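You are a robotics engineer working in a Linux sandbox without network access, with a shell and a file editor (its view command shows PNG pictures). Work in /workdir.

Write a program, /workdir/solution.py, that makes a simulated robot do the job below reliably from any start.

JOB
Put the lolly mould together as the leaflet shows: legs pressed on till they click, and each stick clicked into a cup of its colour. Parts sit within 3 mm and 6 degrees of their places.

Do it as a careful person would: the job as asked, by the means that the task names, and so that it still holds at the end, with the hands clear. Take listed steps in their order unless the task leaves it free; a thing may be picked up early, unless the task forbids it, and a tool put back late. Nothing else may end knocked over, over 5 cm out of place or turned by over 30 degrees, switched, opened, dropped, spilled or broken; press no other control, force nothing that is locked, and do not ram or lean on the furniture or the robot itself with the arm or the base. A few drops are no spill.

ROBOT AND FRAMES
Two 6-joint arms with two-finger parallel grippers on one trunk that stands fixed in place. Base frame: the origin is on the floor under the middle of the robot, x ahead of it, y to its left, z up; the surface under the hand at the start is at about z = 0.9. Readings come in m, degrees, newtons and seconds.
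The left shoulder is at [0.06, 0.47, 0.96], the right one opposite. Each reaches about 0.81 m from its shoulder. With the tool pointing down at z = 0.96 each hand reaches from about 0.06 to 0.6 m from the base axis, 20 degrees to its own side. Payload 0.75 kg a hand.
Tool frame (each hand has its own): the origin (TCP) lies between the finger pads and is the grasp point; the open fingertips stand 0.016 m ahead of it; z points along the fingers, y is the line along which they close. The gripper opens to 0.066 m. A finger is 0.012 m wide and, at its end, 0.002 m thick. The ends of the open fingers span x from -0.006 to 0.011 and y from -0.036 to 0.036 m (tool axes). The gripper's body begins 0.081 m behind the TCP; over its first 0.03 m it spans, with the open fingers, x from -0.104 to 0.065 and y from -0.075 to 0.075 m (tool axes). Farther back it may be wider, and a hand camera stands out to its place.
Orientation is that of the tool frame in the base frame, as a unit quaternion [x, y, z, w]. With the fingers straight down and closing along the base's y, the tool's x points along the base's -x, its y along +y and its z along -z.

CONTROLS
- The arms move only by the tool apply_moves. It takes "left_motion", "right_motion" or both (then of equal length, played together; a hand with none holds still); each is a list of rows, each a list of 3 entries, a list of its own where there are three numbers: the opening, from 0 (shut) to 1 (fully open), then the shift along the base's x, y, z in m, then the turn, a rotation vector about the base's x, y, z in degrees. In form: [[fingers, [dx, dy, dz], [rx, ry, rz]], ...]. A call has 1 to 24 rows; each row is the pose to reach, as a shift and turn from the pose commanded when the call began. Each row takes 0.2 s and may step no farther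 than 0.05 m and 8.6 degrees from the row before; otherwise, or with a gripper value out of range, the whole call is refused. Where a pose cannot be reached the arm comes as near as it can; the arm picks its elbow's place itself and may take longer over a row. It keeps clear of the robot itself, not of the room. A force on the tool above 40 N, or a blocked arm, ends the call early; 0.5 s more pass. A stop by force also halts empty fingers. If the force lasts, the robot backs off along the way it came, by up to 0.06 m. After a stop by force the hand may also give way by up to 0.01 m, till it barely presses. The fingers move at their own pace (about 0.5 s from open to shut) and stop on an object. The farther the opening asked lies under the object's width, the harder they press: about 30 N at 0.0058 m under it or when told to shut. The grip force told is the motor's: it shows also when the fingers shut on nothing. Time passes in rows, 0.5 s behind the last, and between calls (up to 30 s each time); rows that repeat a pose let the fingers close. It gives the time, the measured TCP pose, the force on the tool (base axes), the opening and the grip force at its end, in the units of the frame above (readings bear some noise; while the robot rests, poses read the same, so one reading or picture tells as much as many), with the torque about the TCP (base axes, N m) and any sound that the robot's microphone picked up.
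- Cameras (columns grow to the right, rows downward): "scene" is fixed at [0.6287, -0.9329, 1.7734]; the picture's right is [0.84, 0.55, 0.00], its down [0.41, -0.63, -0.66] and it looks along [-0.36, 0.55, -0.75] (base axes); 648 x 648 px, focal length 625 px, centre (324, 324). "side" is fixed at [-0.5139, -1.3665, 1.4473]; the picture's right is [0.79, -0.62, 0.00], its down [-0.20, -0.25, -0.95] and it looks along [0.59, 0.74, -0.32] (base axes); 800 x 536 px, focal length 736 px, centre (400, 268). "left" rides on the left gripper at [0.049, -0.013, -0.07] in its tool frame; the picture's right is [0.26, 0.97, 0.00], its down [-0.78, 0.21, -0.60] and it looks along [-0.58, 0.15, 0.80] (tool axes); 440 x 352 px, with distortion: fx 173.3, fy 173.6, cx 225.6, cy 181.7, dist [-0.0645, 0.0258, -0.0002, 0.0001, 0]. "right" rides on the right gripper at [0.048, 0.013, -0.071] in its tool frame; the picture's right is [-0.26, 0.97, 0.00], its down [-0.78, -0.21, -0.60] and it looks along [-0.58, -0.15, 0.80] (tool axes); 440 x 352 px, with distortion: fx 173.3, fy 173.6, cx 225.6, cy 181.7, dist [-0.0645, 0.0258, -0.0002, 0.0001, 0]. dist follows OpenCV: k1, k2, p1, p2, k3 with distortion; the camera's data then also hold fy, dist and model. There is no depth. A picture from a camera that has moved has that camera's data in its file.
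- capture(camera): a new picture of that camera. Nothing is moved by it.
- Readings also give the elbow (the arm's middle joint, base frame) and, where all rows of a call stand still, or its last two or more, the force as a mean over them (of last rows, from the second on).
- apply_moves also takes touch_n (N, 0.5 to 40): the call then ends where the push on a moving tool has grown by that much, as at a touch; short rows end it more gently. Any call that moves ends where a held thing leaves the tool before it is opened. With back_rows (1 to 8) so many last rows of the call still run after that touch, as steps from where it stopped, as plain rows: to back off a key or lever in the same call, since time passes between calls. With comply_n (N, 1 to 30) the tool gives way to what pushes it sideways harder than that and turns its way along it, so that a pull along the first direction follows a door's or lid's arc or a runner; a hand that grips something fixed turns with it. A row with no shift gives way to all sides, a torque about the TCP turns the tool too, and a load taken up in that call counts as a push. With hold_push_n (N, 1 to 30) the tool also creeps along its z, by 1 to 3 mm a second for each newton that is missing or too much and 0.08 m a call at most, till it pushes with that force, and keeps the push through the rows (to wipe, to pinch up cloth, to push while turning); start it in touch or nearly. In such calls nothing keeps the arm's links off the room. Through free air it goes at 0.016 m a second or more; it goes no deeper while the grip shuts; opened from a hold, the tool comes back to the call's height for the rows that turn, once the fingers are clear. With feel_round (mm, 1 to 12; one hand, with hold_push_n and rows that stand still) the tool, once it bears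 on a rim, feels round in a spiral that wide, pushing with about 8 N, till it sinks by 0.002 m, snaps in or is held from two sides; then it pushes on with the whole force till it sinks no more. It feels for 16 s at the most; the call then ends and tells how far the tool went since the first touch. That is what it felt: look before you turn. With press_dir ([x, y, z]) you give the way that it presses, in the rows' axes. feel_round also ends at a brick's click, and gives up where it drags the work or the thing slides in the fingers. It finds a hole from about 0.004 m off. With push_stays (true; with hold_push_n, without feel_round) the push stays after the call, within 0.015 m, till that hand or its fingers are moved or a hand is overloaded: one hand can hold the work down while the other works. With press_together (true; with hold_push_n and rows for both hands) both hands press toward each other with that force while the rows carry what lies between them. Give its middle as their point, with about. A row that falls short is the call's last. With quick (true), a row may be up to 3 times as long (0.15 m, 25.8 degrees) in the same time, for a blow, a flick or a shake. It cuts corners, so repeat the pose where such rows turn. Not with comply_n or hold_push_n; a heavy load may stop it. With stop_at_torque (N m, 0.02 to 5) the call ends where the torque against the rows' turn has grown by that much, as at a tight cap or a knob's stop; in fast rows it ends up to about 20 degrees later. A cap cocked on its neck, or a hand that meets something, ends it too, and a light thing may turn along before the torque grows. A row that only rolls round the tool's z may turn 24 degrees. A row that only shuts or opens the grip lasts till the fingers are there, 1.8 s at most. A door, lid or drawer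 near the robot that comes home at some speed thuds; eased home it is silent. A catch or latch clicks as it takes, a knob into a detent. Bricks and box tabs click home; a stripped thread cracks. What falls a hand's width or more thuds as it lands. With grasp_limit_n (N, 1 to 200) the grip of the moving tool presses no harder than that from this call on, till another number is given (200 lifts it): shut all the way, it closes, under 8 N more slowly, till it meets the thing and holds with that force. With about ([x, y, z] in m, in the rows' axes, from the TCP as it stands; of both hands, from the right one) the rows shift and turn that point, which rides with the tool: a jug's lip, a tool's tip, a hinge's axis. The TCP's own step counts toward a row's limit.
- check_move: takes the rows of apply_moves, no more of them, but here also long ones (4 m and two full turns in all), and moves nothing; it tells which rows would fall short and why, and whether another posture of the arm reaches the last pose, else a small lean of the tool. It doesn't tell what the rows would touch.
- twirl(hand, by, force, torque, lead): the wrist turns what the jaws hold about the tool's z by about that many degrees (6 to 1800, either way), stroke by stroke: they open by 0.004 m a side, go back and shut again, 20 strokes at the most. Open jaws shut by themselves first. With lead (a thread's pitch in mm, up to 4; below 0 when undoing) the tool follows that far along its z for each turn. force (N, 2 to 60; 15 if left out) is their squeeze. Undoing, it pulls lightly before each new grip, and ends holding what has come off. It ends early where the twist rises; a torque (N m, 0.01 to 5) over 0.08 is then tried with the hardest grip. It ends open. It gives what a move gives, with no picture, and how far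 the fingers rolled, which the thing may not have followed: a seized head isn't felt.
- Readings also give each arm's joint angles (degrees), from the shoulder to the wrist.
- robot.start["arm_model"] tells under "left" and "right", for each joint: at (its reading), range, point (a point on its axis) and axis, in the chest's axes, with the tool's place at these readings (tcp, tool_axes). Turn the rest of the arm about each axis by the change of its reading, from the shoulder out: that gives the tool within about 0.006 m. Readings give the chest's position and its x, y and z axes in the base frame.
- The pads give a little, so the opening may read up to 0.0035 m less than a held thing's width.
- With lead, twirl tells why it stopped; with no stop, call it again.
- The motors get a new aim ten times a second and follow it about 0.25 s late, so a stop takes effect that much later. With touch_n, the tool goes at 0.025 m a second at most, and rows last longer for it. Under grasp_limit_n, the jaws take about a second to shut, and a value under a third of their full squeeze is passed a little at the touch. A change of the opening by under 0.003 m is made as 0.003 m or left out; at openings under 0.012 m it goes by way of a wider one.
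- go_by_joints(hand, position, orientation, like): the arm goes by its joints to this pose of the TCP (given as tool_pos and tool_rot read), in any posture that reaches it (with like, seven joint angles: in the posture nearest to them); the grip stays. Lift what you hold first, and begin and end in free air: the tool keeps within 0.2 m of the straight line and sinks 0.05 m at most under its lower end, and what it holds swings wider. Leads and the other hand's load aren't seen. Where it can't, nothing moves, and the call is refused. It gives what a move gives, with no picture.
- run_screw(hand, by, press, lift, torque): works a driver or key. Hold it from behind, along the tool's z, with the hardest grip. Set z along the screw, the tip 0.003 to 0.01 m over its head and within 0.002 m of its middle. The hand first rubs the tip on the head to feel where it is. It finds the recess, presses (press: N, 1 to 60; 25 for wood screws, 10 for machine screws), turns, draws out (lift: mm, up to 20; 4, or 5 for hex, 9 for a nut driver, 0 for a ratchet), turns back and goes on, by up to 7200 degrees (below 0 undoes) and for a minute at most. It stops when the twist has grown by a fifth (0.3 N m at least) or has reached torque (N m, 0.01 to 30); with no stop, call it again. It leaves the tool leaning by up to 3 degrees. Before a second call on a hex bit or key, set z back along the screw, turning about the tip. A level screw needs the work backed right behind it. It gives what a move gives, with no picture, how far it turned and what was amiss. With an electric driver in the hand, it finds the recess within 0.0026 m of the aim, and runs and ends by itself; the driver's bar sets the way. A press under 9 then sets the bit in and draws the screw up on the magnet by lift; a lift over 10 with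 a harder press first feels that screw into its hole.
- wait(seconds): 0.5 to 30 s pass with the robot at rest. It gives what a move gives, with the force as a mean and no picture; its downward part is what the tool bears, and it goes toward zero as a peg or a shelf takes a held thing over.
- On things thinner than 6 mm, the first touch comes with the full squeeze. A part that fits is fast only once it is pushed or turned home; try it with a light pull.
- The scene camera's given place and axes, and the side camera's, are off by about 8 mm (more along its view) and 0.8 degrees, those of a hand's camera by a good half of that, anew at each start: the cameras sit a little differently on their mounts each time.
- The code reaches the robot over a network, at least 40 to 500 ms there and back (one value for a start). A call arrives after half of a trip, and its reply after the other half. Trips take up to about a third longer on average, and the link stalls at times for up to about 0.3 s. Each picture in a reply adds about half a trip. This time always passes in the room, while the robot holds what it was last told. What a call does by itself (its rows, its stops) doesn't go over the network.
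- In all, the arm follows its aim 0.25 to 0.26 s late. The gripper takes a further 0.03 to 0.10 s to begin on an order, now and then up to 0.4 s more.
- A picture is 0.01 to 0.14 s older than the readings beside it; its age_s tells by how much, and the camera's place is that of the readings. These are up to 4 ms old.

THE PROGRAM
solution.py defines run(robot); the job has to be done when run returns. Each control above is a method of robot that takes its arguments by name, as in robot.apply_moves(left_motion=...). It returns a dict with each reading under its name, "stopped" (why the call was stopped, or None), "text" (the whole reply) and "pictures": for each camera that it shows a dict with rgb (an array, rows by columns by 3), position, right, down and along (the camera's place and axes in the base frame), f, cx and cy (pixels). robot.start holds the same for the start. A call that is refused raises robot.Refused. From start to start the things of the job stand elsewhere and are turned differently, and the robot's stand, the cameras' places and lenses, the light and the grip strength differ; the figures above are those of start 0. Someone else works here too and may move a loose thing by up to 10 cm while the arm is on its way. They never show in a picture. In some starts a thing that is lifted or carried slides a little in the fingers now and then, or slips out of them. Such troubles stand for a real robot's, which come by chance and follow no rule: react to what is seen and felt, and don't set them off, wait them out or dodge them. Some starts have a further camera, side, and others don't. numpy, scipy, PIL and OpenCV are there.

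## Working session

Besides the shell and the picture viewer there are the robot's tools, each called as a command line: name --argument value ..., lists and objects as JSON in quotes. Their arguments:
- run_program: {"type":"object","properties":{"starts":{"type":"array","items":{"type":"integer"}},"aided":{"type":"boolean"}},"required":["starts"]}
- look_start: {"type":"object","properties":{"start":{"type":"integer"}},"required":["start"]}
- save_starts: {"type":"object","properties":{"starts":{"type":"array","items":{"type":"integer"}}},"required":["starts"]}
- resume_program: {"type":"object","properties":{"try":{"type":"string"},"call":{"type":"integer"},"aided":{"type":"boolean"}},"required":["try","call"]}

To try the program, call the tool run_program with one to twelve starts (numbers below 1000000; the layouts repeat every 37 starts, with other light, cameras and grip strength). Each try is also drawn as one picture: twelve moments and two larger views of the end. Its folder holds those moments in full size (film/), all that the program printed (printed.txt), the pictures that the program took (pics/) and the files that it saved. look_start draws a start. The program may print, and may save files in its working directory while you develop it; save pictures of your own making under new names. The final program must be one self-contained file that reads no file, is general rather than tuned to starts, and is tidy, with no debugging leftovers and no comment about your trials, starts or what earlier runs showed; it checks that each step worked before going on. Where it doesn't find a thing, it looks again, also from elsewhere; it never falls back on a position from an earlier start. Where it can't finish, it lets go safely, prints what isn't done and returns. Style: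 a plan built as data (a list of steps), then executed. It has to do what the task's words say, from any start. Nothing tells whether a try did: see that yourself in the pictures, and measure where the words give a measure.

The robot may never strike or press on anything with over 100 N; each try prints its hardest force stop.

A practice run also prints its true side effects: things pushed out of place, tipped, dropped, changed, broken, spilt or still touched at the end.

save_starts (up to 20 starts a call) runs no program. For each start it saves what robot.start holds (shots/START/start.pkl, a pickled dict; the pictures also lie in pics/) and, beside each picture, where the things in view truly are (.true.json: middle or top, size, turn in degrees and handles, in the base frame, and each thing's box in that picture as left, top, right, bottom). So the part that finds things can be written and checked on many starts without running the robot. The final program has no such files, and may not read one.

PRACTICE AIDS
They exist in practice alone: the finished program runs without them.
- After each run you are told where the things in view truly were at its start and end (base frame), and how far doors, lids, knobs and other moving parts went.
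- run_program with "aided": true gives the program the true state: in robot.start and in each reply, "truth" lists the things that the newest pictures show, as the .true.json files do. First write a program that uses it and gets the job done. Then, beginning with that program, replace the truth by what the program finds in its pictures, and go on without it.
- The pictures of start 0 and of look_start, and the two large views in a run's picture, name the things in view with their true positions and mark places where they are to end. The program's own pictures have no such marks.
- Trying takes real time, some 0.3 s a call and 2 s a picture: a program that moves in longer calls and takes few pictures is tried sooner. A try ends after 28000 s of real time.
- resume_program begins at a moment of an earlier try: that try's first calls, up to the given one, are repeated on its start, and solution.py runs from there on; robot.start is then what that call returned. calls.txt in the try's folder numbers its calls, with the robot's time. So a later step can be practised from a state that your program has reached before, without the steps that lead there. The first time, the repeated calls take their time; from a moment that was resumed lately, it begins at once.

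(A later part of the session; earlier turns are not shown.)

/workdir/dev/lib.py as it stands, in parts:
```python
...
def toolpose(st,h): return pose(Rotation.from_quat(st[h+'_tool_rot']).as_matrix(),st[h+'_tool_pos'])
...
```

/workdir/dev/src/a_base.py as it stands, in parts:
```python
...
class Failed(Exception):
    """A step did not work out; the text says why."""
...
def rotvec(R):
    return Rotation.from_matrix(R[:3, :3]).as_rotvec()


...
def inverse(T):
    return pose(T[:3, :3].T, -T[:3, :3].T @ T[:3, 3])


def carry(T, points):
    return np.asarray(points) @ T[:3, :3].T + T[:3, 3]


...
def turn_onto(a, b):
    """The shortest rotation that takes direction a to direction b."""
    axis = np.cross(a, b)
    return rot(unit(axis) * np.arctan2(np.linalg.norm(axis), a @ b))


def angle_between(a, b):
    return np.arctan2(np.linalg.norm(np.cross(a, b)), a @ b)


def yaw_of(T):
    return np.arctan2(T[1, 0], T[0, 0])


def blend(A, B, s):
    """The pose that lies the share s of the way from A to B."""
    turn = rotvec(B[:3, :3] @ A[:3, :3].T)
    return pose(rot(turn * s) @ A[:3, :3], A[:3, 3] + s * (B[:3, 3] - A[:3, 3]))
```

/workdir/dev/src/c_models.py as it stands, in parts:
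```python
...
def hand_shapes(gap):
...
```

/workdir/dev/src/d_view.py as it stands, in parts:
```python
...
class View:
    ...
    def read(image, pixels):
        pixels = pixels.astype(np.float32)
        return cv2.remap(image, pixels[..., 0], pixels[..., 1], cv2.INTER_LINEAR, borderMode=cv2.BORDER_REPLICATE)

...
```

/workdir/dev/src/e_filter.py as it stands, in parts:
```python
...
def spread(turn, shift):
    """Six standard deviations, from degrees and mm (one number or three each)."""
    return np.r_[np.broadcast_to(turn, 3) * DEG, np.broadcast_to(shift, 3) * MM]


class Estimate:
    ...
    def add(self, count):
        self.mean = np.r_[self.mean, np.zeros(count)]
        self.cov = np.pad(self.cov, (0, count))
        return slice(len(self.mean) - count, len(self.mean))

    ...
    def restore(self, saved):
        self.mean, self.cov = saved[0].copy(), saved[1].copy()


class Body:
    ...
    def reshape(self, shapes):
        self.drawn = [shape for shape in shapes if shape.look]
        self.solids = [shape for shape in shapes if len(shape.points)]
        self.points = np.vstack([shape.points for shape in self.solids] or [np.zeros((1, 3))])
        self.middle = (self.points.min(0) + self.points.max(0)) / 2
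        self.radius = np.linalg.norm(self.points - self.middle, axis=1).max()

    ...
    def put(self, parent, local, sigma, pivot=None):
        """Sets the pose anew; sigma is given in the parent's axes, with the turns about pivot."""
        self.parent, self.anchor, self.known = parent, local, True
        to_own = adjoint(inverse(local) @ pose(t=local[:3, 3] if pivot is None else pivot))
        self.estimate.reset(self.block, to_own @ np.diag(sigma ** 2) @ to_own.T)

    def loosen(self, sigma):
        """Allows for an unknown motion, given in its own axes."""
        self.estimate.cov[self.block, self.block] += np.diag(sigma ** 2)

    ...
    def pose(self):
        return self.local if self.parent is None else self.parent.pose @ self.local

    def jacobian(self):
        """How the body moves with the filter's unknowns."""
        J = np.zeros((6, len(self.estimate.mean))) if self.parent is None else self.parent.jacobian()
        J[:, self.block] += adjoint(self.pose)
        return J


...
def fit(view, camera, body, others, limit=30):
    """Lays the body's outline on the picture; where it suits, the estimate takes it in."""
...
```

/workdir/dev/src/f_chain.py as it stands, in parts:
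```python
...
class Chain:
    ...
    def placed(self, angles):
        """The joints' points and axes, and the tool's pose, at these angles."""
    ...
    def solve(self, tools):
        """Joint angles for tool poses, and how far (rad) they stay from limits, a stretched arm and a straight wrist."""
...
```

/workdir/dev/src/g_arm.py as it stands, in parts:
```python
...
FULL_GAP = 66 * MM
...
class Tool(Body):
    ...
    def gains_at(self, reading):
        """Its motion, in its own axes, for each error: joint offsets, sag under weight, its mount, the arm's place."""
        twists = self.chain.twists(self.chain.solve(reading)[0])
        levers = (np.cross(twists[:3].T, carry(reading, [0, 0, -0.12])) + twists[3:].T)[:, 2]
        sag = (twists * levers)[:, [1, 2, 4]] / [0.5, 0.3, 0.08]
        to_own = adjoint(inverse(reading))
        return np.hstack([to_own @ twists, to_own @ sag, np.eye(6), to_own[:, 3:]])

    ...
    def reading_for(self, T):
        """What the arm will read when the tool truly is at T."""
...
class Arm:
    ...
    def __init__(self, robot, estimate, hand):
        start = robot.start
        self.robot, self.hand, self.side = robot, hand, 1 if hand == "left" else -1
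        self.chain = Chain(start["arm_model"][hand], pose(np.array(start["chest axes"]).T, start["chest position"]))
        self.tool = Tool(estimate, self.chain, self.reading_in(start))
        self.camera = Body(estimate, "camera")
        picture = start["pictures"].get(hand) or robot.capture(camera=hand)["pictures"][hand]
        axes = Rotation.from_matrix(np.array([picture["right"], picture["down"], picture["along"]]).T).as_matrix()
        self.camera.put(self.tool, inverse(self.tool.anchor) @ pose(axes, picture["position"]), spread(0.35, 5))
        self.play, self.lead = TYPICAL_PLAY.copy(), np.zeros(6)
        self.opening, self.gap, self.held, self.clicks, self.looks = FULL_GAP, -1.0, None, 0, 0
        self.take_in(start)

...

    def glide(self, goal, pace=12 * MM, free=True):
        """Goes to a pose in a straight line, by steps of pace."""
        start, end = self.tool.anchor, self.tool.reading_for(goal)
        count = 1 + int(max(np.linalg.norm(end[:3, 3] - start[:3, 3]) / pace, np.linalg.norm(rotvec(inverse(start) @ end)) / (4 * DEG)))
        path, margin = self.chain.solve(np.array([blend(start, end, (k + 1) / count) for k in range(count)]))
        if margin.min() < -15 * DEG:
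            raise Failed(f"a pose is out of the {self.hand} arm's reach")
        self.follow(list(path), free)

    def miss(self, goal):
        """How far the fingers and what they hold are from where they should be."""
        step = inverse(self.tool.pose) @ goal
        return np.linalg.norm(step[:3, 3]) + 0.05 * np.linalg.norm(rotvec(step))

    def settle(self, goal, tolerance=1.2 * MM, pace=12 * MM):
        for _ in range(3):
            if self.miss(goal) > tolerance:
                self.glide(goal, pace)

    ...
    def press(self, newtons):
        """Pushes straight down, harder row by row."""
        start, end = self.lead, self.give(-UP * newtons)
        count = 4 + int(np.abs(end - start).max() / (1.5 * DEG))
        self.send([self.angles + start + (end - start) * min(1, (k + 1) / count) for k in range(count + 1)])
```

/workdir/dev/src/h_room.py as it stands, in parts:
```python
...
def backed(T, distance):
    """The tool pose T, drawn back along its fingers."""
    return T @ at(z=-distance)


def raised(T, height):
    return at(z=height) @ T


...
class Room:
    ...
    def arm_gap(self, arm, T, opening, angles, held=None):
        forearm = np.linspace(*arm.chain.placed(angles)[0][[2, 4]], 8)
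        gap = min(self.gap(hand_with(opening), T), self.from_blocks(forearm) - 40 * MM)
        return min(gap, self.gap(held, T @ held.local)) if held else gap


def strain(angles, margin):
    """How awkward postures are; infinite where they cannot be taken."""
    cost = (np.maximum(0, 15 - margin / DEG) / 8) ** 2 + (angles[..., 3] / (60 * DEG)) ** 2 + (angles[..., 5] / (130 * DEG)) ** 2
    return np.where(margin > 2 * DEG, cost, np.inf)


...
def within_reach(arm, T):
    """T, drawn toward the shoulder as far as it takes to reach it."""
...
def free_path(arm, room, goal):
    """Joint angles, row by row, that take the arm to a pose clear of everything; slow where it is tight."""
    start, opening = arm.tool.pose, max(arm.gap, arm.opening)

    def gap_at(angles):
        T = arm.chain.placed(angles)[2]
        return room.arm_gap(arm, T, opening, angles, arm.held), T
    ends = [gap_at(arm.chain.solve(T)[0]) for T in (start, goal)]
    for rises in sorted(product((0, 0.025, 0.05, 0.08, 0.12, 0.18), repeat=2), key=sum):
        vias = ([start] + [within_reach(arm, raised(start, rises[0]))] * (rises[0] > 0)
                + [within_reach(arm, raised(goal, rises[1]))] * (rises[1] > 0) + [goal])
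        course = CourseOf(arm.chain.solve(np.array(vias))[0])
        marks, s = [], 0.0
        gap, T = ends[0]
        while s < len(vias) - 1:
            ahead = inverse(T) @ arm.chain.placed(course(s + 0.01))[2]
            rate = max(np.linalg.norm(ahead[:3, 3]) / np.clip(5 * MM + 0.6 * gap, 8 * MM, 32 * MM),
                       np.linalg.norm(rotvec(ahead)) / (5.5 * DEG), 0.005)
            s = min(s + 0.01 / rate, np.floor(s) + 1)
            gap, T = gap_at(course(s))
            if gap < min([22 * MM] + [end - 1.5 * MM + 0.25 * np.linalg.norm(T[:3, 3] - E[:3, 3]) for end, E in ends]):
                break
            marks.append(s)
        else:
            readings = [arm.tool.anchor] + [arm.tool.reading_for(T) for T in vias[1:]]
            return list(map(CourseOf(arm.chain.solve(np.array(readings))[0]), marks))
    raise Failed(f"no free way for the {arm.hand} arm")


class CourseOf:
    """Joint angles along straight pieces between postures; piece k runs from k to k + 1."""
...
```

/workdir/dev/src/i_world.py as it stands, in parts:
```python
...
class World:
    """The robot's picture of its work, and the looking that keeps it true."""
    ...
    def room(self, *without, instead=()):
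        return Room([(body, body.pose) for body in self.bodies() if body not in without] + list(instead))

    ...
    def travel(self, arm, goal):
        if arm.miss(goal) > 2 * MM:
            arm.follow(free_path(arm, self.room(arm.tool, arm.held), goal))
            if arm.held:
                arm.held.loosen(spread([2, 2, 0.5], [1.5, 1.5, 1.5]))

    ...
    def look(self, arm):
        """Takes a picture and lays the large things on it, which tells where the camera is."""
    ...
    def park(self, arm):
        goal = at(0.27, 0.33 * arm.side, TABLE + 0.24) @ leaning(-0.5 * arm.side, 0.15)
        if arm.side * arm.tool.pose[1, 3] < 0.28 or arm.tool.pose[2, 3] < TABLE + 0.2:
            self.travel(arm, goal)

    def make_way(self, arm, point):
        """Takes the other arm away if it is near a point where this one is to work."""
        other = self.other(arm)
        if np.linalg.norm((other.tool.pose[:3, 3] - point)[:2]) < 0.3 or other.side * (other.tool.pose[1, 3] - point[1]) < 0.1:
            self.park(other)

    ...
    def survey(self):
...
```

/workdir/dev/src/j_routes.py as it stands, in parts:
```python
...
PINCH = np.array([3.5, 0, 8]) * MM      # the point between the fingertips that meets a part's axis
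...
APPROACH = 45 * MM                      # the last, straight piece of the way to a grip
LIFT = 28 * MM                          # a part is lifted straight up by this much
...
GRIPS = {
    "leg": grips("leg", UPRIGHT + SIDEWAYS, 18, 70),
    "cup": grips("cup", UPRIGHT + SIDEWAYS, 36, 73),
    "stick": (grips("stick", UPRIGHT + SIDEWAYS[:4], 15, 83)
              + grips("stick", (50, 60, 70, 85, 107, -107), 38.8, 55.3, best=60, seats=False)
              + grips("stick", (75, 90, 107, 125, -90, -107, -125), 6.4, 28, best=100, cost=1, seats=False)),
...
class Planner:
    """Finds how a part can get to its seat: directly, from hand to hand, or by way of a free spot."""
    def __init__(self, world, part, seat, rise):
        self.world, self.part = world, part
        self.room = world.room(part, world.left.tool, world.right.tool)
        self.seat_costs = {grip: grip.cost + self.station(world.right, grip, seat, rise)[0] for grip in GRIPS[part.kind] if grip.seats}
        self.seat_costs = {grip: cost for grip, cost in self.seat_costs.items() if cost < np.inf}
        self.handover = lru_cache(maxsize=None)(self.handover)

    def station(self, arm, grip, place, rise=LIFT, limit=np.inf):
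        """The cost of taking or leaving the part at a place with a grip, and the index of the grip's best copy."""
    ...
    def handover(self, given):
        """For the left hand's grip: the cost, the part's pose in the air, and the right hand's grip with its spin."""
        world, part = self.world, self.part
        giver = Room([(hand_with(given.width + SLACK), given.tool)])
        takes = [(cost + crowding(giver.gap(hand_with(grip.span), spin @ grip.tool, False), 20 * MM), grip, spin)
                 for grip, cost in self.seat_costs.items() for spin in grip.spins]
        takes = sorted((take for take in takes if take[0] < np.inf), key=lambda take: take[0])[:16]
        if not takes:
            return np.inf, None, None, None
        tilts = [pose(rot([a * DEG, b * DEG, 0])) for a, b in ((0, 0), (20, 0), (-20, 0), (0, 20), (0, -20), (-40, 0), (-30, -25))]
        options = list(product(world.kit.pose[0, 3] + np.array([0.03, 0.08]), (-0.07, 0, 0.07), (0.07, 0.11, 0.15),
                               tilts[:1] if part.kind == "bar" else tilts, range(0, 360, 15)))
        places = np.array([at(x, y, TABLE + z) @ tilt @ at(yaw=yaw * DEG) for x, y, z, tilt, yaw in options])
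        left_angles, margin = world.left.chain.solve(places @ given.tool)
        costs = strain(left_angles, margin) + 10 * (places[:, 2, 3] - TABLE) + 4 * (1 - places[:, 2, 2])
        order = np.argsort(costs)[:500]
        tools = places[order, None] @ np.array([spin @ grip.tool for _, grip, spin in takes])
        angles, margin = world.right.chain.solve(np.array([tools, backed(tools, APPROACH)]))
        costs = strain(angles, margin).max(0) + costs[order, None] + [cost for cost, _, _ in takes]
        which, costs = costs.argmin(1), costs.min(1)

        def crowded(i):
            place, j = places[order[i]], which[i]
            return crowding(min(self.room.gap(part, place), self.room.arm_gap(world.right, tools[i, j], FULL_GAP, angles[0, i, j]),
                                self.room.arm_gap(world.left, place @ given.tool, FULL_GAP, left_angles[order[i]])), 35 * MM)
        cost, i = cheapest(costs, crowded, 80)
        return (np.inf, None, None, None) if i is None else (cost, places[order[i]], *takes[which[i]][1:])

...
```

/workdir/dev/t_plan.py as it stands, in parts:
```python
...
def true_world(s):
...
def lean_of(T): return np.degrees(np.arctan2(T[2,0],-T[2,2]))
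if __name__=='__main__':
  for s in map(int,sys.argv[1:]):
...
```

```bash
cd /workdir/dev; cat > src/k_work.py <<'E'


# ---------------------------------------------------------------- handling parts

class Moved(Failed):
    """A thing is not where it was; it has been found again, and the way to it has to be planned anew."""


class Hands:
    """Taking, passing on and putting down."""

    def __init__(self, world):
        self.world = world

    def watch(self, arm, *parts):
        """Looks, and lays what the hand holds and some more parts on the picture."""
        view = self.world.look(arm)
        for part in [arm.held] * bool(arm.held) + list(parts):
            if part not in view.fits:
                view.fits[part] = self.world.fit(view, arm, part)
        return view

    def sight(self, arm, part):
        """Makes sure of a part that the hand is about to take."""
        view = self.watch(arm, part)
        if view.fits[part]:
            return
        part.loosen(spread(4, 5))
        if not self.world.fit(view, arm, part):
            raise Failed(f"the {part} was not seen")

    def close_on(self, arm, part, grip, spin):
        """Brings the open fingers round a part and shuts them."""
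        arm.opening = grip.span
        self.world.travel(arm, backed(part.pose @ spin @ grip.tool, APPROACH))
        for _ in range(3):
            self.sight(arm, part)
            goal = backed(part.pose @ spin @ grip.tool, APPROACH)
            if arm.miss(goal) < 7 * MM:
                break
            arm.glide(goal)
        goal = part.pose @ spin @ grip.tool
        if arm.miss(backed(goal, APPROACH)) > 3 * MM:
            arm.glide(backed(goal, 0.7 * APPROACH), onward=goal)
        else:
            arm.glide(goal)
        arm.settle(goal, 2 * MM)
        arm.grip(0)
        if not grip.width - 5 * MM < arm.gap < grip.width + 3 * MM:
            self.let_go(arm, grip)
            raise Failed(f"the fingers missed the {part}")

    def attach(self, arm, part, grip, spin):
        """Notes that the hand has the part, centred between the fingers and flat against them."""
        local = inverse(arm.tool.pose) @ part.pose @ spin
        pinch = carry(grip.tool, PINCH)
        pivot = carry(local, pinch) * [1, 0, 1]
        R = turn_onto(local[:3, :3] @ grip.tool[:3, 1], np.eye(3)[1]) @ local[:3, :3]
        part.put(arm.tool, pose(R, pivot - R @ pinch), spread([1.5, 3, 1.5], [2, 0.5, 2]), pivot)
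        arm.held, arm.hold = part, grip

    def let_go(self, arm, grip):
        arm.held = None
        arm.grip(grip.span)
        arm.glide(backed(arm.tool.pose, APPROACH))

    def take(self, arm, part, grip, spin):
        self.world.make_way(arm, part.pose[:3, 3])
        self.close_on(arm, part, grip, spin)
        self.attach(arm, part, grip, spin)
        arm.glide(raised(arm.tool.pose, LIFT), 8 * MM)

    def hand_over(self, planner):
        left, right = self.world.arms
        part, given = left.held, left.hold
        _, place, grip, spin = planner.handover(given)
        self.world.make_way(left, place[:3, 3])
        self.world.travel(left, place @ inverse(part.local))
        self.watch(left)
        self.close_on(right, part, grip, spin)
        self.attach(right, part, grip, spin)
        self.let_go(left, given)
        self.world.park(left)

    def line_up(self, arm, target, halts, *neighbours):
        """Holds the part over its place at one height after another, till it is seen to be within each tolerance."""
        part = arm.held

        def goal(height):
            return raised(target(), height * MM) @ inverse(part.local)
        self.world.travel(arm, goal(halts[0][0] + 8))
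        for index, (height, tolerance) in enumerate(halts):
            for attempt in range(6):
                if index or attempt:
                    arm.glide(goal(height), 8 * MM)
                self.watch(arm, *neighbours)
                if part.astray(target()) < tolerance * MM:
                    break
        return goal

    def set_down(self, arm, spot):
        part = arm.held
        self.world.make_way(arm, spot[:3, 3])
        goal = self.line_up(arm, lambda: spot, [(LIFT / MM, 8)])
        arm.glide(goal(12), onward=goal(0), pace=6 * MM)
        arm.settle(goal(0), 1.5 * MM)
        part.put(None, spot, spread([1, 1, 5], [3, 3, 0.5]))
        self.let_go(arm, arm.hold)
E
cat > src/l_run.py <<'E'


# ---------------------------------------------------------------- the job

class Seating:
    """How a kind of part is fitted: the height of its seat on what bears it, the heights over the seat
    (with tolerances) at which it is lined up, the height at which that ends, and the push that clicks it home."""

    def __init__(self, on, z, halts, end, push=0):
        self.on, self.z, self.halts, self.end, self.push = on, z, halts, end, push


SEATINGS = {
    "leg": Seating("stand", STAND_FLOOR, [(30, 3), (19, 0.7)], 6, push=25),
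    "bar": Seating("stand", STAND_FLOOR + SHOULDER, [(32, 3), (21, 0.8)], 1),
    "cup": Seating("bar", BAR_TOP - COLLAR, [(73, 2.5), (25, 1.2)], 4),
    "stick": Seating("cup", CUP_TOP - DISC, [(64, 4), (12, 0.7)], 3, push=25),
}


class Step:
    """One part to fit: its kind, its place along the stand (mm, toward the robot's right) and its colour."""

    def __init__(self, kind, x=0, colour=None):
        self.kind, self.x, self.colour, self.seating, self.part = kind, x, colour, SEATINGS[kind], None

    def __str__(self):
        return " ".join(filter(None, [self.colour, self.kind, f"at {self.x} mm"]))


PLAN = ([Step("leg", x) for x in PEGS[::-1]] + [Step("bar")]
        + [Step(kind, x, colour) for kind in ("cup", "stick") for x, colour in zip(CUP_HOLES, COLOURS * 2)])


class Job:
    def __init__(self, robot):
        self.world = World(robot)
        self.hands = Hands(self.world)

    def support(self, step):
        """What bears a step's part, and the seat's pose on it."""
        seating = step.seating
        if seating.on == "cup":
            return next(s.part for s in PLAN if (s.kind, s.x) == ("cup", step.x)), at(z=seating.z * MM)
        return getattr(self.world, seating.on), at(step.x * MM, 0, seating.z * MM)

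    def planner(self, step, part):
        support, local = self.support(step)
        return Planner(self.world, part, support.pose @ local, step.seating.halts[0][0] * MM)

    def fetch(self, step):
        """Gets a part for the step into the right hand."""
        world, hands = self.world, self.hands
        for _ in range(4):
            free = [p for p in world.parts if p.known and p not in world.seated and (p.kind, p.colour) == (step.kind, step.colour)]
            part = min(free, key=lambda p: p.pose[1, 3])
            planner = self.planner(step, part)
            route = planner.route()
            if not route.arm:
                raise Failed(f"no grip on the {part} was found")
            hands.take(route.arm, part, route.grip, route.spin)
            if route.then == "set down":
                hands.set_down(route.arm, route.spot)
                continue
            if route.then == "hand over":
                hands.hand_over(planner)
            return

    def seat(self, step):
        world, hands, arm, seating = self.world, self.hands, self.world.right, step.seating
        part, grip = arm.held, arm.hold
        support, local = self.support(step)
        planner = self.planner(step, part)
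        _, i = planner.station(arm, grip, planner.seat, seating.halts[0][0] * MM)
        local = local @ grip.spins[i]
        world.make_way(arm, support.pose[:3, 3])
        goal = hands.line_up(arm, lambda: support.pose @ local, seating.halts, support)
        arm.glide(goal(seating.end), 4 * MM, free=False)
        if seating.push:
            hands.watch(arm, support)
            arm.press(seating.push)
            hands.watch(arm, support)
            arm.press(0)
        part.put(support, local, spread(2, 2))
        hands.let_go(arm, grip)
        hands.watch(arm, support, part)
        part.put(support, local, spread(0.4, 0.3))
        world.seated.add(part)
        step.part = part


def run(robot):
    job = Job(robot)
    job.world.survey()
    for step in PLAN:
        job.fetch(step)
        job.seat(step)
E
python3 - <<'E'
p='src/j_routes.py'; s=open(p).read()
s=s.replace("self.world, self.part = world, part","self.world, self.part, self.seat = world, part, seat")
open(p,'w').write(s)
p='src/g_arm.py'; s=open(p).read()
s=s.replace('''    def glide(self, goal, pace=12 * MM, free=True):
        """Goes to a pose in a straight line, by steps of pace."""
        start, end = self.tool.anchor, self.tool.reading_for(goal)
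        count = 1 + int(max(np.linalg.norm(end[:3, 3] - start[:3, 3]) / pace, np.linalg.norm(rotvec(inverse(start) @ end)) / (4 * DEG)))
        path, margin = self.chain.solve(np.array([blend(start, end, (k + 1) / count) for k in range(count)]))
''','''    def glide(self, goal, pace=12 * MM, free=True, onward=None):
        """Goes to a pose in a straight line, by steps of pace, and perhaps onward to a second one."""
        readings = [self.tool.anchor]
        for T in [goal] if onward is None else [goal, onward]:
            start, end = readings[-1], self.tool.reading_for(T)
            step = inverse(start) @ end
            count = 1 + int(max(np.linalg.norm(step[:3, 3]) / pace, np.linalg.norm(rotvec(step)) / (4 * DEG)))
            readings += [blend(start, end, (k + 1) / count) for k in range(count)]
        path, margin = self.chain.solve(np.array(readings[1:]))
''')
s=s.replace("self.opening, self.gap, self.held, self.clicks, self.looks = FULL_GAP, -1.0, None, 0, 0","self.opening, self.gap, self.held, self.hold, self.clicks, self.looks = FULL_GAP, -1.0, None, None, 0, 0")
open(p,'w').write(s)
p='src/e_filter.py'; s=open(p).read()
s=s.replace('''    def jacobian(self):
        """How the body moves''','''    def astray(self, place):
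        """How far its lower end lies beside a place, counting a tilt too."""
        ends = np.array([[x * MM, 0, 0] for x in (PEGS if self.kind == "bar" else [0])])
        T = self.pose
        return np.linalg.norm((carry(T, ends) - carry(place, ends))[:, :2], axis=1).max() + 0.01 * angle_between(T[:3, 2], place[:3, 2])

    def jacobian(self):
        """How the body moves''')
open(p,'w').write(s)
E
cat > hook.py <<'E'


# ================================================================ development hook
import pickle as _pk, time as _tm, traceback as _tb, base64 as _b64, zlib as _zl
np.set_printoptions(precision=1, suppress=True, linewidth=200)
_LOG = []; _NOW = [0.0, 0]; _JOB = []; _T0 = _tm.time()
def _say(*a):
    print('%4d %5.0f' % (_NOW[1], _NOW[0]), *a, file=_OUT); _OUT.flush()
class _Spy:
    def __init__(s, robot):
        s.r = robot; s.start = robot.start; s.Refused = robot.Refused
        _LOG.append(dict(kind='start', reply=dict(robot.start)))
    def __getattr__(s, name):
        def call(**kw):
            t = _tm.time(); rep = getattr(s.r, name)(**kw); _NOW[1] += 1; _NOW[0] = rep.get('time_s', _NOW[0])
            _LOG.append(dict(kind=name, kw=kw, reply=dict(rep), real=_tm.time() - t, n=_NOW[1]))
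            extra = [l for l in rep['text'].split('\n') if l and not l.startswith(('time_s', 'left', 'right', 'chest'))]
            if name != 'capture' and (rep['stopped'] or extra): _say('   REPLY', rep['stopped'], extra)
            return rep
        return call
def _bodies(w): return [w.left.tool, w.right.tool, w.left.camera, w.right.camera, w.kit, w.leaflet, w.stand] + w.parts
def _state(job):
    w = job.world; B = _bodies(w); ix = lambda b: None if b is None else B.index(b)
    return dict(mean=w.estimate.mean.copy(), cov=w.estimate.cov.copy(), bodies=[(ix(b.parent), b.anchor.copy(), b.known) for b in B],
                arms=[(a.play.copy(), a.lead.copy(), a.opening, a.looks, ix(a.held), a.hold and GRIPS[a.held.kind].index(a.hold) if a.held else None, a.gap) for a in w.arms],
                seated=[ix(p) for p in w.seated], steps=[ix(s.part) for s in PLAN], n=_NOW[1], t=_NOW[0])
def _restore(job, st):
    w = job.world; B = _bodies(w); g = lambda i: None if i is None else B[i]
    w.estimate.restore((st['mean'], st['cov']))
    for b, (p, a, k) in zip(B, st['bodies']): b.parent, b.anchor, b.known = g(p), a, k
    for a, (play, lead, opening, looks, held, hold, gap) in zip(w.arms, st['arms']):
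        a.play, a.lead, a.opening, a.looks, a.held = play, lead, opening, looks, g(held)
        a.hold = GRIPS[a.held.kind][hold] if a.held else None
        a.gap = gap; a.tool.reshape(hand_shapes(gap)); a.tool.gains = a.tool.gains_at(a.tool.anchor); a.angles = a.chain.solve(a.tool.anchor)[0]
    w.seated = {B[i] for i in st['seated']}
    for s, i in zip(PLAN, st['steps']): s.part = g(i)
    _NOW[:] = st['t'], st['n']
def _wrap(cls, name, before=None, after=None):
    f = getattr(cls, name)
    def g(self, *a, **k):
        if before: before(self, *a, **k)
        r = f(self, *a, **k)
        if after: after(r, self, *a, **k)
        return r
    setattr(cls, name, g)
def _mark(tag):
    _LOG.append(dict(kind='state', tag=tag, state=_state(_JOB[0])))
def _watched(view, self, arm, *parts):
    _mark('watch ' + arm.hand); e = inverse(arm.tool.anchor) @ arm.tool.pose
    held = ''
    if arm.held:
        d = arm.held.local @ arm.hold.tool; held = ' held %s %s' % (rotvec(d) / DEG, (carry(d, PINCH) - PINCH) / MM)
    _say('   watch', arm.hand[0], ' '.join('%s %.2f/%d/%.1f%s' % (b.kind, f.score, f.count, f.surprise, '' if f else '!') for b, f in view.fits.items() if f.count > 5), 'err', rotvec(e) / DEG, e[:3, 3] / MM, held)
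def _install():
    _wrap(Job, '__init__', after=lambda r, self, robot: _JOB.append(self))
    _wrap(Job, 'fetch', lambda self, step: (_mark('fetch'), _say('FETCH', step, 'real %.0f' % (_tm.time() - _T0))))
    _wrap(Job, 'seat', lambda self, step: (_mark('seat'), _say('SEAT', step)))
    _wrap(Hands, 'take', lambda self, arm, part, grip, spin: _say(' take', arm.hand, part, 'lean %.0f' % -np.degrees(np.arctan2(grip.tool[2, 0], -grip.tool[2, 2])), 'w %.0f' % (grip.width / MM), part.pose[:3, 3] / MM))
    _wrap(Hands, 'hand_over', lambda self, *a: (_mark('hand over'), _say(' hand over')))
    _wrap(Hands, 'set_down', lambda self, arm, spot: (_mark('set down'), _say(' set down', spot[:3, 3] / MM)))
    _wrap(Hands, 'watch', after=_watched)
    _wrap(Arm, 'grip', after=lambda r, self, o: _say('   grip', self.hand[0], 'gap %.1f' % (self.gap / MM), 'F', self.force))
    _wrap(Arm, 'press', after=lambda r, self, *a, **k: _say('   press', a, 'F', self.force, 'pos', self.tool.anchor[:3, 3] / MM))
    _wrap(Arm, 'glide', after=lambda r, self, goal, *a, **k: _say('   glide', self.hand[0], 'miss', (self.tool.pose[:3, 3] - k.get('onward', goal)[:3, 3]) / MM, rotvec(self.tool.pose @ inverse(k.get('onward', goal))) / DEG, 'F', self.force))
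    _wrap(Body, 'astray', after=lambda r, self, place: _say('   astray %.1f' % (r / MM), (self.pose[:3, 3] - place[:3, 3]) / MM))
    _wrap(World, 'inspect', after=lambda v, self, arm, point, *a: (_mark('inspect ' + arm.hand), _say(' inspect', arm.hand, point / MM, v and ' '.join('%s %.2f/%d' % (b.kind, f.score, f.count) for b, f in v.fits.items()))))
    _wrap(World, 'scan', after=lambda r, self, *a: (_mark('scan ' + a[1].hand), _say('   missing', [str(p) for p in self.parts if not p.known])))
    _wrap(World, 'search', after=lambda r, self, view, arm, body, *a: _say('   search', body, r, body.pose[:3, 3] / MM if r else ''))
_real_run = run
def run(robot):
    global _OUT
    _OUT = open('trace.txt', 'w')
    _install()
    try:
        spy = _Spy(robot)
        if _RESUME:
            st, start = _pk.loads(_zl.decompress(_b64.b64decode(_RESUME)))
            spy.start = start; _LOG[0] = dict(kind='start', reply=start, resume=st)
            _wrap(Job, '__init__', after=lambda r, self, robot: _restore(self, st))
            World.survey = lambda self: None
        (_EXPERIMENT or _real_run)(spy)
    except BaseException:
        _say(_tb.format_exc()); print(_tb.format_exc()[-600:])
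    finally:
        _say('END real %.0f' % (_tm.time() - _T0)); print('calls', _NOW[1], 'robot s', _NOW[0], 'real s %.0f' % (_tm.time() - _T0))
        _pk.dump(_LOG, open('log.pkl', 'wb'))
_EXPERIMENT = None
_RESUME = None
E
cat > build.py <<'E'
"build.py [final] | [exp=FILE] [resume=RUN:CALL]"
import sys,glob,pickle,zlib,base64,os
d=os.path.dirname(os.path.abspath(__file__))
src=''.join(open(f).read() for f in sorted(glob.glob(d+'/src/*.py')))
args=dict((a.split('=')+[''])[:2] for a in sys.argv[1:])
if 'final' not in args:
    src+=open(d+'/hook.py').read()
    if 'exp' in args: src+='\n'+open(args['exp']).read()+'\n_EXPERIMENT = experiment\n'
    if 'resume' in args:
        run,n=args['resume'].split(':'); L=pickle.load(open(glob.glob(f'/workdir/runs/{run}*/log.pkl')[0],'rb'))
        st=[e['state'] for e in L if e['kind']=='state' and e['state']['n']==int(n)][-1]
        start=dict(L[0]['reply']); start['pictures']={c:{k:v for k,v in p.items() if k!='rgb'} for c,p in start['pictures'].items()}
        src+='\n_RESUME = %r\n'%base64.b64encode(zlib.compress(pickle.dumps((st,start)))).decode()
open('/workdir/solution.py','w').write(src); compile(src,'s','exec'); print(len(src.split('\n')),'lines')
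E
cat > mock.py <<'E'
"runs the built solution against a kinematic mock with synthetic blank pictures - only to catch python errors"
E
python3 - <<'E'
import pickle
d=pickle.load(open('/workdir/shots/0/start.pkl','rb')); print(type(d),d.keys()); print({k:type(v) for k,v in d['pictures']['left'].items()})
E
```

```text
<class 'dict'> dict_keys(['stopped', 'text', 'time_s', 'left_tool_pos', 'left_tool_rot', 'left_wrist_force', 'left_ft_torque', 'left_finger_gap', 'left_gripper_force', 'left_joint angles', 'left_elbow', 'right_tool_pos', 'right_tool_rot', 'right_wrist_force', 'right_ft_torque', 'right_finger_gap', 'right_gripper_force', 'right_joint angles', 'right_elbow', 'chest position', 'chest axes', 'pictures', 'arm_model'])
{'position': <class 'numpy.ndarray'>, 'right': <class 'numpy.ndarray'>, 'down': <class 'numpy.ndarray'>, 'along': <class 'numpy.ndarray'>, 'f': <class 'float'>, 'cx': <class 'float'>, 'cy': <class 'float'>, 'fy': <class 'float'>, 'dist': <class 'numpy.ndarray'>, 'model': <class 'str'>, 'age_s': <class 'float'>, 'rgb': <class 'numpy.ndarray'>}
```

```bash
cd /workdir/dev; cat > mock.py <<'E'
"kinematic mock: true layouts, perfect perception; catches logic and planning errors"
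from t_plan import *
import traceback
class Mock:
    class Refused(Exception): pass
    def __init__(s,d):
        s.start=d; s.T={h:toolpose(d,h) for h in HANDS}; s.gap={h:.066 for h in HANDS}; s.width={h:0 for h in HANDS}; s.calls=s.pics=s.rows=0; s.t=0
    def reply(s):
        r=dict(stopped=None,text='click',time_s=s.t)
        for h in HANDS: r.update({h+'_tool_pos':s.T[h][:3,3],h+'_tool_rot':Rotation.from_matrix(s.T[h][:3,:3]).as_quat(),h+'_wrist_force':[0,0,0],h+'_finger_gap':s.gap[h],h+'_gripper_force':0})
        return r
    def apply_moves(s,**kw):
        s.calls+=1; n=0
        for h in HANDS:
            rows=kw.get(h+'_motion')
            if not rows: continue
            assert len(rows)<=24; last=(np.zeros(3),np.eye(3)); n=len(rows)
            for g,d,rv in rows:
                R=rot(np.array(rv)*DEG)
                if np.linalg.norm(np.array(d)-last[0])>.05 or np.linalg.norm(rotvec(R@last[1].T))>8.6*DEG: raise s.Refused('row too long')
                last=(np.array(d),R)
            s.T[h]=pose(R@s.T[h][:3,:3],s.T[h][:3,3]+d); s.gap[h]=max(g*.066,s.width[h]) if g<.01 else g*.066
        s.t+=.5+.2*n; return s.reply()
    def capture(s,camera):
        s.pics+=1; s.t+=.5; return dict(pictures={camera:s.start['pictures'][camera]})
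class V: 
    def __init__(s,p): pass
View=V
import lib
lib.View=V; lib.fit=lambda view,camera,body,others,limit=30: Fit(body,100,100,0)
lib.TYPICAL_PLAY=np.full(6,1e-5)
class O:
    count=100
    def __init__(s,*a,**k): pass
lib.Outline=O
_c=Hands.close_on
def c(self,arm,part,grip,spin): arm.robot.width[arm.hand]=grip.width; return _c(self,arm,part,grip,spin)
Hands.close_on=c
def play(s):
    import t_plan
    t_plan.Fake=Mock; W=true_world(s); job=Job.__new__(Job); job.world=W; job.hands=Hands(W); t0=time.time(); R=W.robot; out=[]
    for step in PLAN: step.part=None
    for step in PLAN:
        try: job.fetch(step); job.seat(step)
        except Failed as e:
            out.append(f'{step}: {e} @'+'>'.join(f.name for f in traceback.extract_tb(e.__traceback__)[1:])); break
    print(s,'cpu %.0f calls %d pics %d robot %.0f s'%(time.time()-t0,R.calls,R.pics,R.t),out,flush=True)
if __name__=='__main__':
    for s in map(int,sys.argv[1:]): play(s)
E
(python3 mock.py 0 23 & python3 mock.py 5 31; wait) 2>&1 | tail -30
```

```text
5 cpu 4 calls 37 pics 15 robot 80 s ['bar at 0 mm: no free way for the left arm @fetch>hand_over>travel>free_path']
0 cpu 5 calls 37 pics 15 robot 77 s ['bar at 0 mm: no free way for the left arm @fetch>hand_over>travel>free_path']
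23 cpu 4 calls 38 pics 15 robot 83 s ['bar at 0 mm: no free way for the left arm @fetch>hand_over>travel>free_path']
31 cpu 5 calls 38 pics 15 robot 82 s ['bar at 0 mm: no free way for the left arm @fetch>hand_over>travel>free_path']
```

```bash
cd /workdir/dev; cat > /tmp/dbg.py <<'E'
import sys; sys.path.insert(0,'/workdir/dev')
from mock import *
import lib
fp=lib.free_path
def g(arm,room,goal):
    try: return fp(arm,room,goal)
    except Failed:
        print('start',arm.tool.pose[:3,3],'goal',goal[:3,3],'q',arm.angles/DEG,arm.chain.solve(goal)[0]/DEG, 'other',[a.tool.pose[:3,3] for a in arm.pair])
        if arm.held: print('held at goal',(goal@arm.held.local)[:3,3],yaw_of(goal@arm.held.local)/DEG, 'now',arm.held.pose[:3,3],yaw_of(arm.held.pose)/DEG)
        for r in (0,.05,.12):
            c=CourseOf(arm.chain.solve(np.array([arm.tool.pose,within_reach(arm,raised(arm.tool.pose,r)),within_reach(arm,raised(goal,r)),goal]))[0])
            print(r,np.array([room.arm_gap(arm,arm.chain.placed(c(s))[2],arm.gap,c(s),arm.held) for s in np.linspace(0,3,19)]).round(3)*1000)
        raise
lib.free_path=g
for s in sys.argv[1:]: play(int(s))
E
python3 /tmp/dbg.py 0
```

```text
start [0.297 0.263 0.959] goal [0.424 0.144 1.067] q [ 41.041  -4.808 115.42    0.034  69.418  42.99 ] [ 41.79   28.949  47.042   0.013 104.05   11.75 ] other [array([0.297, 0.263, 0.959]), array([ 0.27, -0.33,  1.14])]
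held at goal [0.377 0.07  1.05 ] -120.00000000000001 now [0.297 0.175 0.942] -87.99995460854294
0 [17. 17. 17. 17. 17. 17. 17. -2. -2.  9. 26. 40. 52. 52. 52. 52. 52. 52. 52.]
0.05 [17. 16. 16. 16. 16. 24. 29. 21. 46. 66. 80. 92. 99. 91. 83. 75. 66. 58. 52.]
0.12 [ 17.  14.  21.  24.  26.  43.  64.  88. 110. 129. 146. 160. 171. 153. 134. 114.  91.  70.  52.]
0 cpu 4 calls 37 pics 15 robot 77 s ['bar at 0 mm: no free way for the left arm @fetch>hand_over>travel>g>free_path']
```

```bash
cd /workdir/dev; python3 - <<'E'
p='src/h_room.py'; s=open(p).read()
s=s.replace("[end - 1.5 * MM + 0.25 * np.linalg.norm(T[:3, 3] - E[:3, 3]) for end, E in ends]","[min(0.7 * end, end - 2 * MM) + 0.25 * np.linalg.norm((T - E)[:2, 3]) for end, E in ends]")
open(p,'w').write(s)
E
(python3 mock.py 0 23 & python3 mock.py 5 31; wait) 2>&1 | tail -30
```

```text
5 cpu 4 calls 42 pics 17 robot 92 s ["bar at 0 mm: a pose is out of the left arm's reach @fetch>hand_over>let_go>glide"]
0 cpu 32 calls 229 pics 92 robot 520 s []
31 cpu 28 calls 211 pics 88 robot 491 s []
23 cpu 37 calls 242 pics 96 robot 567 s []
```

```bash
cd /workdir/dev; python3 - <<'E'
p='src/j_routes.py'; s=open(p).read()
s=s.replace('''        left_angles, margin = world.left.chain.solve(places @ given.tool)
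        costs = strain(left_angles, margin) + 10''','''        left_angles, margin = world.left.chain.solve(np.array([places @ given.tool, backed(places @ given.tool, APPROACH)]))
        costs = strain(left_angles, margin).max(0) + 10''').replace("FULL_GAP, left_angles[order[i]])","FULL_GAP, left_angles[0, order[i]])")
open(p,'w').write(s)
E
python3 mock.py 5; cat > exp1.py <<'E'
def experiment(robot):
    job = Job(robot)
    job.world.survey()
    for step in PLAN[:1]:
        job.fetch(step)
        job.seat(step)
E
python3 build.py exp=exp1.py
```

```text
5 cpu 41 calls 248 pics 96 robot 580 s []
1689 lines
```

run_program --starts '[0,5]' --aided true

```text
start 0: the program ran to its end; ended at 82 s after 42 calls; force stops 0; side effects: none; picture: runs/004_start0/film.png
truly, at the start (base frame, m): mould stand middle [0.38, -0.247, 0.908], turned 93.0 degrees; holder bar middle [0.297, 0.175, 0.919], turned -88.0 degrees; lolly cup middle [0.417, 0.21, 0.943], turned -88.0 degrees; lolly cup middle [0.284, -0.1, 0.939], turned 20.0 degrees; lolly cup middle [0.412, 0.33, 0.943], turned -88.0 degrees; lolly cup middle [0.419, 0.15, 0.943], turned -88.0 degrees; lolly cup middle [0.414, 0.27, 0.943], turned -88.0 degrees; lolly cup middle [0.421, 0.09, 0.943], turned -88.0 degrees; stand leg middle [0.287, 0.366, 0.955], turned -88.0 degrees; stand leg middle [0.302, -0.016, 0.955], turned -88.0 degrees; lolly stick middle [0.362, 0.088, 0.951], turned -88.0 degrees; lolly stick middle [0.354, 0.268, 0.951], turned -88.0 degrees; lolly stick middle [0.359, 0.148, 0.951], turned -88.0 degrees; lolly stick middle [0.352, 0.327, 0.951], turned -88.0 degrees; lolly stick middle [0.269, -0.215, 0.92], turned 123.0 degrees; lolly stick middle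 [0.357, 0.208, 0.951], turned -88.0 degrees
truly, at the end (base frame, m): mould stand middle [0.377, -0.246, 0.908], turned 93.0 degrees; holder bar middle [0.297, 0.175, 0.919], turned -88.0 degrees; lolly cup middle [0.417, 0.21, 0.943], turned -88.0 degrees; lolly cup middle [0.284, -0.1, 0.939], turned 20.0 degrees; lolly cup middle [0.412, 0.33, 0.943], turned -88.0 degrees; lolly cup middle [0.419, 0.15, 0.943], turned -88.0 degrees; lolly cup middle [0.414, 0.27, 0.943], turned -88.0 degrees; lolly cup middle [0.421, 0.09, 0.943], turned -88.0 degrees; stand leg middle [0.287, 0.366, 0.955], turned -88.0 degrees; stand leg middle [0.384, -0.392, 0.953], turned -147.0 degrees; lolly stick middle [0.362, 0.088, 0.951], turned -88.0 degrees; lolly stick middle [0.354, 0.268, 0.951], turned -88.0 degrees; lolly stick middle [0.359, 0.148, 0.951], turned -88.0 degrees; lolly stick middle [0.352, 0.327, 0.951], turned -88.0 degrees; lolly stick middle [0.269, -0.215, 0.92], turned 123.0 degrees; lolly stick middle [0.357, 0.208, 0.951], turned -88.0 degrees
calls 42 robot s 80.7 real s 189

start 5: the program ran to its end; ended at 71 s after 39 calls; force stops 0; side effects: none; picture: runs/004_start5/film.png
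truly, at the start (base frame, m): mould stand middle [0.416, -0.168, 0.908], turned -90.0 degrees; holder bar middle [0.356, 0.27, 0.919], turned -90.0 degrees; lolly cup middle [0.477, 0.3, 0.943], turned -90.0 degrees; lolly cup middle [0.477, 0.12, 0.943], turned -90.0 degrees; lolly cup middle [0.477, 0.42, 0.943], turned -90.0 degrees; lolly cup middle [0.477, 0.24, 0.943], turned -90.0 degrees; lolly cup middle [0.477, 0.36, 0.943], turned -90.0 degrees; lolly cup middle [0.299, 0.084, 0.939], turned -3.0 degrees; stand leg middle [0.353, 0.461, 0.955], turned -90.0 degrees; stand leg middle [0.353, 0.079, 0.955], turned -90.0 degrees; lolly stick middle [0.417, 0.18, 0.951], turned -90.0 degrees; lolly stick middle [0.417, 0.36, 0.951], turned -90.0 degrees; lolly stick middle [0.417, 0.24, 0.951], turned -90.0 degrees; lolly stick middle [0.417, 0.42, 0.951], turned -90.0 degrees; lolly stick middle [0.321, -0.074, 0.92], turned 133.0 degrees; lolly stick middle [0.417, 0.3, 0.951], turned -90.0 degrees
truly, at the end (base frame, m): mould stand middle [0.412, -0.167, 0.908], turned -92.0 degrees; holder bar middle [0.356, 0.27, 0.919], turned -90.0 degrees; lolly cup middle [0.477, 0.3, 0.943], turned -90.0 degrees; lolly cup middle [0.477, 0.12, 0.943], turned -90.0 degrees; lolly cup middle [0.477, 0.42, 0.943], turned -90.0 degrees; lolly cup middle [0.477, 0.24, 0.943], turned -90.0 degrees; lolly cup middle [0.477, 0.36, 0.943], turned -90.0 degrees; lolly cup middle [0.299, 0.084, 0.939], turned -3.0 degrees; stand leg middle [0.353, 0.461, 0.955], turned -90.0 degrees; stand leg middle [0.408, -0.313, 0.953], turned 178.0 degrees; lolly stick middle [0.417, 0.18, 0.951], turned -90.0 degrees; lolly stick middle [0.417, 0.36, 0.951], turned -90.0 degrees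; lolly stick middle [0.417, 0.24, 0.951], turned -90.0 degrees; lolly stick middle [0.417, 0.42, 0.951], turned -90.0 degrees; lolly stick middle [0.321, -0.074, 0.92], turned 133.0 degrees; lolly stick middle [0.417, 0.3, 0.951], turned -90.0 degrees
calls 39 robot s 70.6 real s 162
```

```bash
cd /workdir; ls runs; cat runs/*start0/trace.txt | cut -c1-220
```

```text
003_start0
004_start0
004_start5
   3     5  inspect left [370. 170. 900.] 
   3     5    search bar True [291.1 177.7 914. ]
   3     5    search teal cup False 
   3     5    missing ['leg', 'yellow stick', 'yellow cup', 'teal cup']
   5    12  inspect right [ 370.1 -227.7  900. ] kit 1.00/33 bar 0.00/0
   5    12    search stand True [ 380.3 -245.   900. ]
   5    12    missing ['leg', 'yellow stick', 'yellow cup', 'teal cup']
   7    19  inspect left [370.4 119.8 930. ] kit 0.87/260 bar 1.00/245 stand 0.58/33
   7    19    missing ['leg', 'yellow stick', 'yellow cup']
   9    22  inspect left [363.7 269.  929.9] kit 0.90/174 bar 1.00/131 stand 0.00/0
   9    22    missing ['leg', 'yellow stick', 'yellow cup']
  11    26  inspect right [ 330.2 -143.   930. ] stand 0.97/155 kit 1.00/44 bar 0.67/30
  11    26    search yellow cup True [286.3 -97.3 898.7]
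  11    26    search yellow stick True [ 263.4 -260.5  933.8]
  11    26    missing []
  11    26 FETCH leg at 146 mm real 56
  11    26  take right leg lean 32 w 18 [303.7 -14.2 906. ]
  14    35    watch r bar 0.98/56/1.3 kit 0.94/52/2.3 stand 0.85/40/1.1 leg 0.96/78/1.2 err [ 1.3 -1.5 -2.3] [-7.7  1.3  1.3] 
  15    38    glide r miss [0.7 0.4 2.3] [0.2 0.1 0. ] F [-2.5 -5.2  0. ]
  16    39    glide r miss [ 0.2 -0.9 -1.6] [-0.  -0.2  0.1] F [2.2 0.3 2.2]
  17    41    glide r miss [-1.  -0.5 -1.1] [-0.1  0.2 -0.5] F [-2.2 -5.4 -2.2]
  18    42    glide r miss [0.8 0.2 1.6] [ 0.  -0.3  0. ] F [-2.9 -5.7 -0.7]
  19    44    grip r gap 16.5 F [-2.8 -4.  -0.4]
  20    46    glide r miss [-0.7  0.9 -3.7] [-0.2  0.2  0.1] F [-0.3  2.2 -4.1]
  20    46 SEAT leg at 146 mm
  22    51    watch r stand 0.93/71/1.1 leg 0.88/101/0.5 err [ 0.8 -1.6 -2.3] [-5.9  1.7  2. ]  held [-0.4 -0.9  0.2] [3.  0.  1.3]
  22    51    astray 2.0 [ 1.3  0.9 44.5]
  23    54    glide r miss [-1.6  0.1 -1.8] [-0.2  0.3 -0.1] F [-0.4  0.2  2.6]
  24    54    watch r stand 1.00/63/0.8 leg 0.78/99/0.4 err [ 0.6 -1.7 -2.4] [-5.9  2.4  1.8]  held [-0.4 -0.8  0.2] [2.9 0.  1.4]
  24    54    astray 2.2 [-2.1  0.3 17.3]
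  25    57    glide r miss [0.7 1.  0.3] [ 0.2 -0.  -0.1] F [-3.8 -0.5 -1.9]
  26    57    watch r stand 1.00/67/0.3 leg 0.81/99/0.3 err [ 0.6 -1.6 -2.4] [-5.9  2.4  1.9]  held [-0.4 -0.8  0.2] [2.8 0.  1.4]
  26    57    astray 1.6 [ 1.1  1.2 19.2]
  27    59    glide r miss [-0.1 -0.8  0.6] [ 0.2  0.  -0.1] F [ 5.1  3.1 -0.3]
  28    59    watch r stand 1.00/65/0.4 leg 0.77/99/0.1 err [ 0.6 -1.6 -2.4] [-5.8  2.3  2. ]  held [-0.3 -0.8  0.2] [2.9 0.  1.4]
  28    59    astray 0.8 [-0.2 -0.7 19.5]
  29    62    glide r miss [-0.1  1.2 -2.7] [-0.2  0.5 -0. ] F [-1.8 -1.6  0. ]
  30    62    watch r stand 1.00/65/0.5 leg 0.78/99/0.3 err [ 0.6 -1.7 -2.4] [-6.   2.4  1.7]  held [-0.3 -0.8  0.2] [2.9 0.  1.4]
  30    62    astray 1.5 [-0.9  1.  16.6]
  31    64    glide r miss [-0.3 -0.5  1.3] [ 0.3 -0.  -0. ] F [ 1.1  1.2 -3.1]
  32    64    watch r stand 0.99/67/1.7 leg 0.80/99/0.2 err [ 0.6 -1.8 -2.5] [-6.5  1.9  1.9]  held [-0.3 -0.8  0.2] [2.9 0.  1.4]
  32    64    astray 1.1 [ 0.5 -0.9 20.3]
  33    67    glide r miss [-0.  -0.9  0.4] [-0.5 -0.3  0.1] F [ 1.6 -0.7  1.5]
  34    67    watch r stand 1.00/64/2.1 leg 0.77/99/0.3 err [ 0.5 -1.8 -2.5] [-6.1  2.5  2. ]  held [-0.3 -0.8  0.2] [2.9 0.  1.4]
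  34    67    astray 1.1 [-0.2 -1.  19. ]
  35    70    glide r miss [ 1.   0.7 -0. ] [ 0.2 -0.2 -0. ] F [ 0.4 -0.9  2.1]
  36    70    watch r stand 1.00/65/0.8 leg 0.80/99/0.5 err [ 0.5 -1.8 -2.6] [-6.1  2.3  2. ]  held [-0.3 -0.8  0.2] [2.9 0.  1.4]
  37    73    REPLY None ['heard: snap']
  37    73    press (25,) F [ 6.6  0.4 17.7] pos [ 382.8 -394.9  981.6]
  38    73    watch r stand 0.96/67/4.8 leg 0.64/99/0.2 err [ 0.6 -1.8 -2.8] [-8.2  2.7  1.1]  held [-0.3 -0.8  0.2] [2.9 0.  1.4]
  39    76    press (0,) F [ 0.5 -0.1 -1.3] pos [ 382.8 -394.5  981.9]
  40    79    grip r gap 31.4 F [-2.6 -1.9  0.2]
  41    81    glide r miss [ 0.5 -0.1  0.1] [ 0.6 -0.  -0.5] F [ 0.8  0.4 -3. ]
  42    81    watch r stand 0.99/76/1.5 leg 0.78/72/1.5 err [ 0.8 -1.9 -2.7] [-8.2  1.7 -0.3] 
  42    81 END real 189
```

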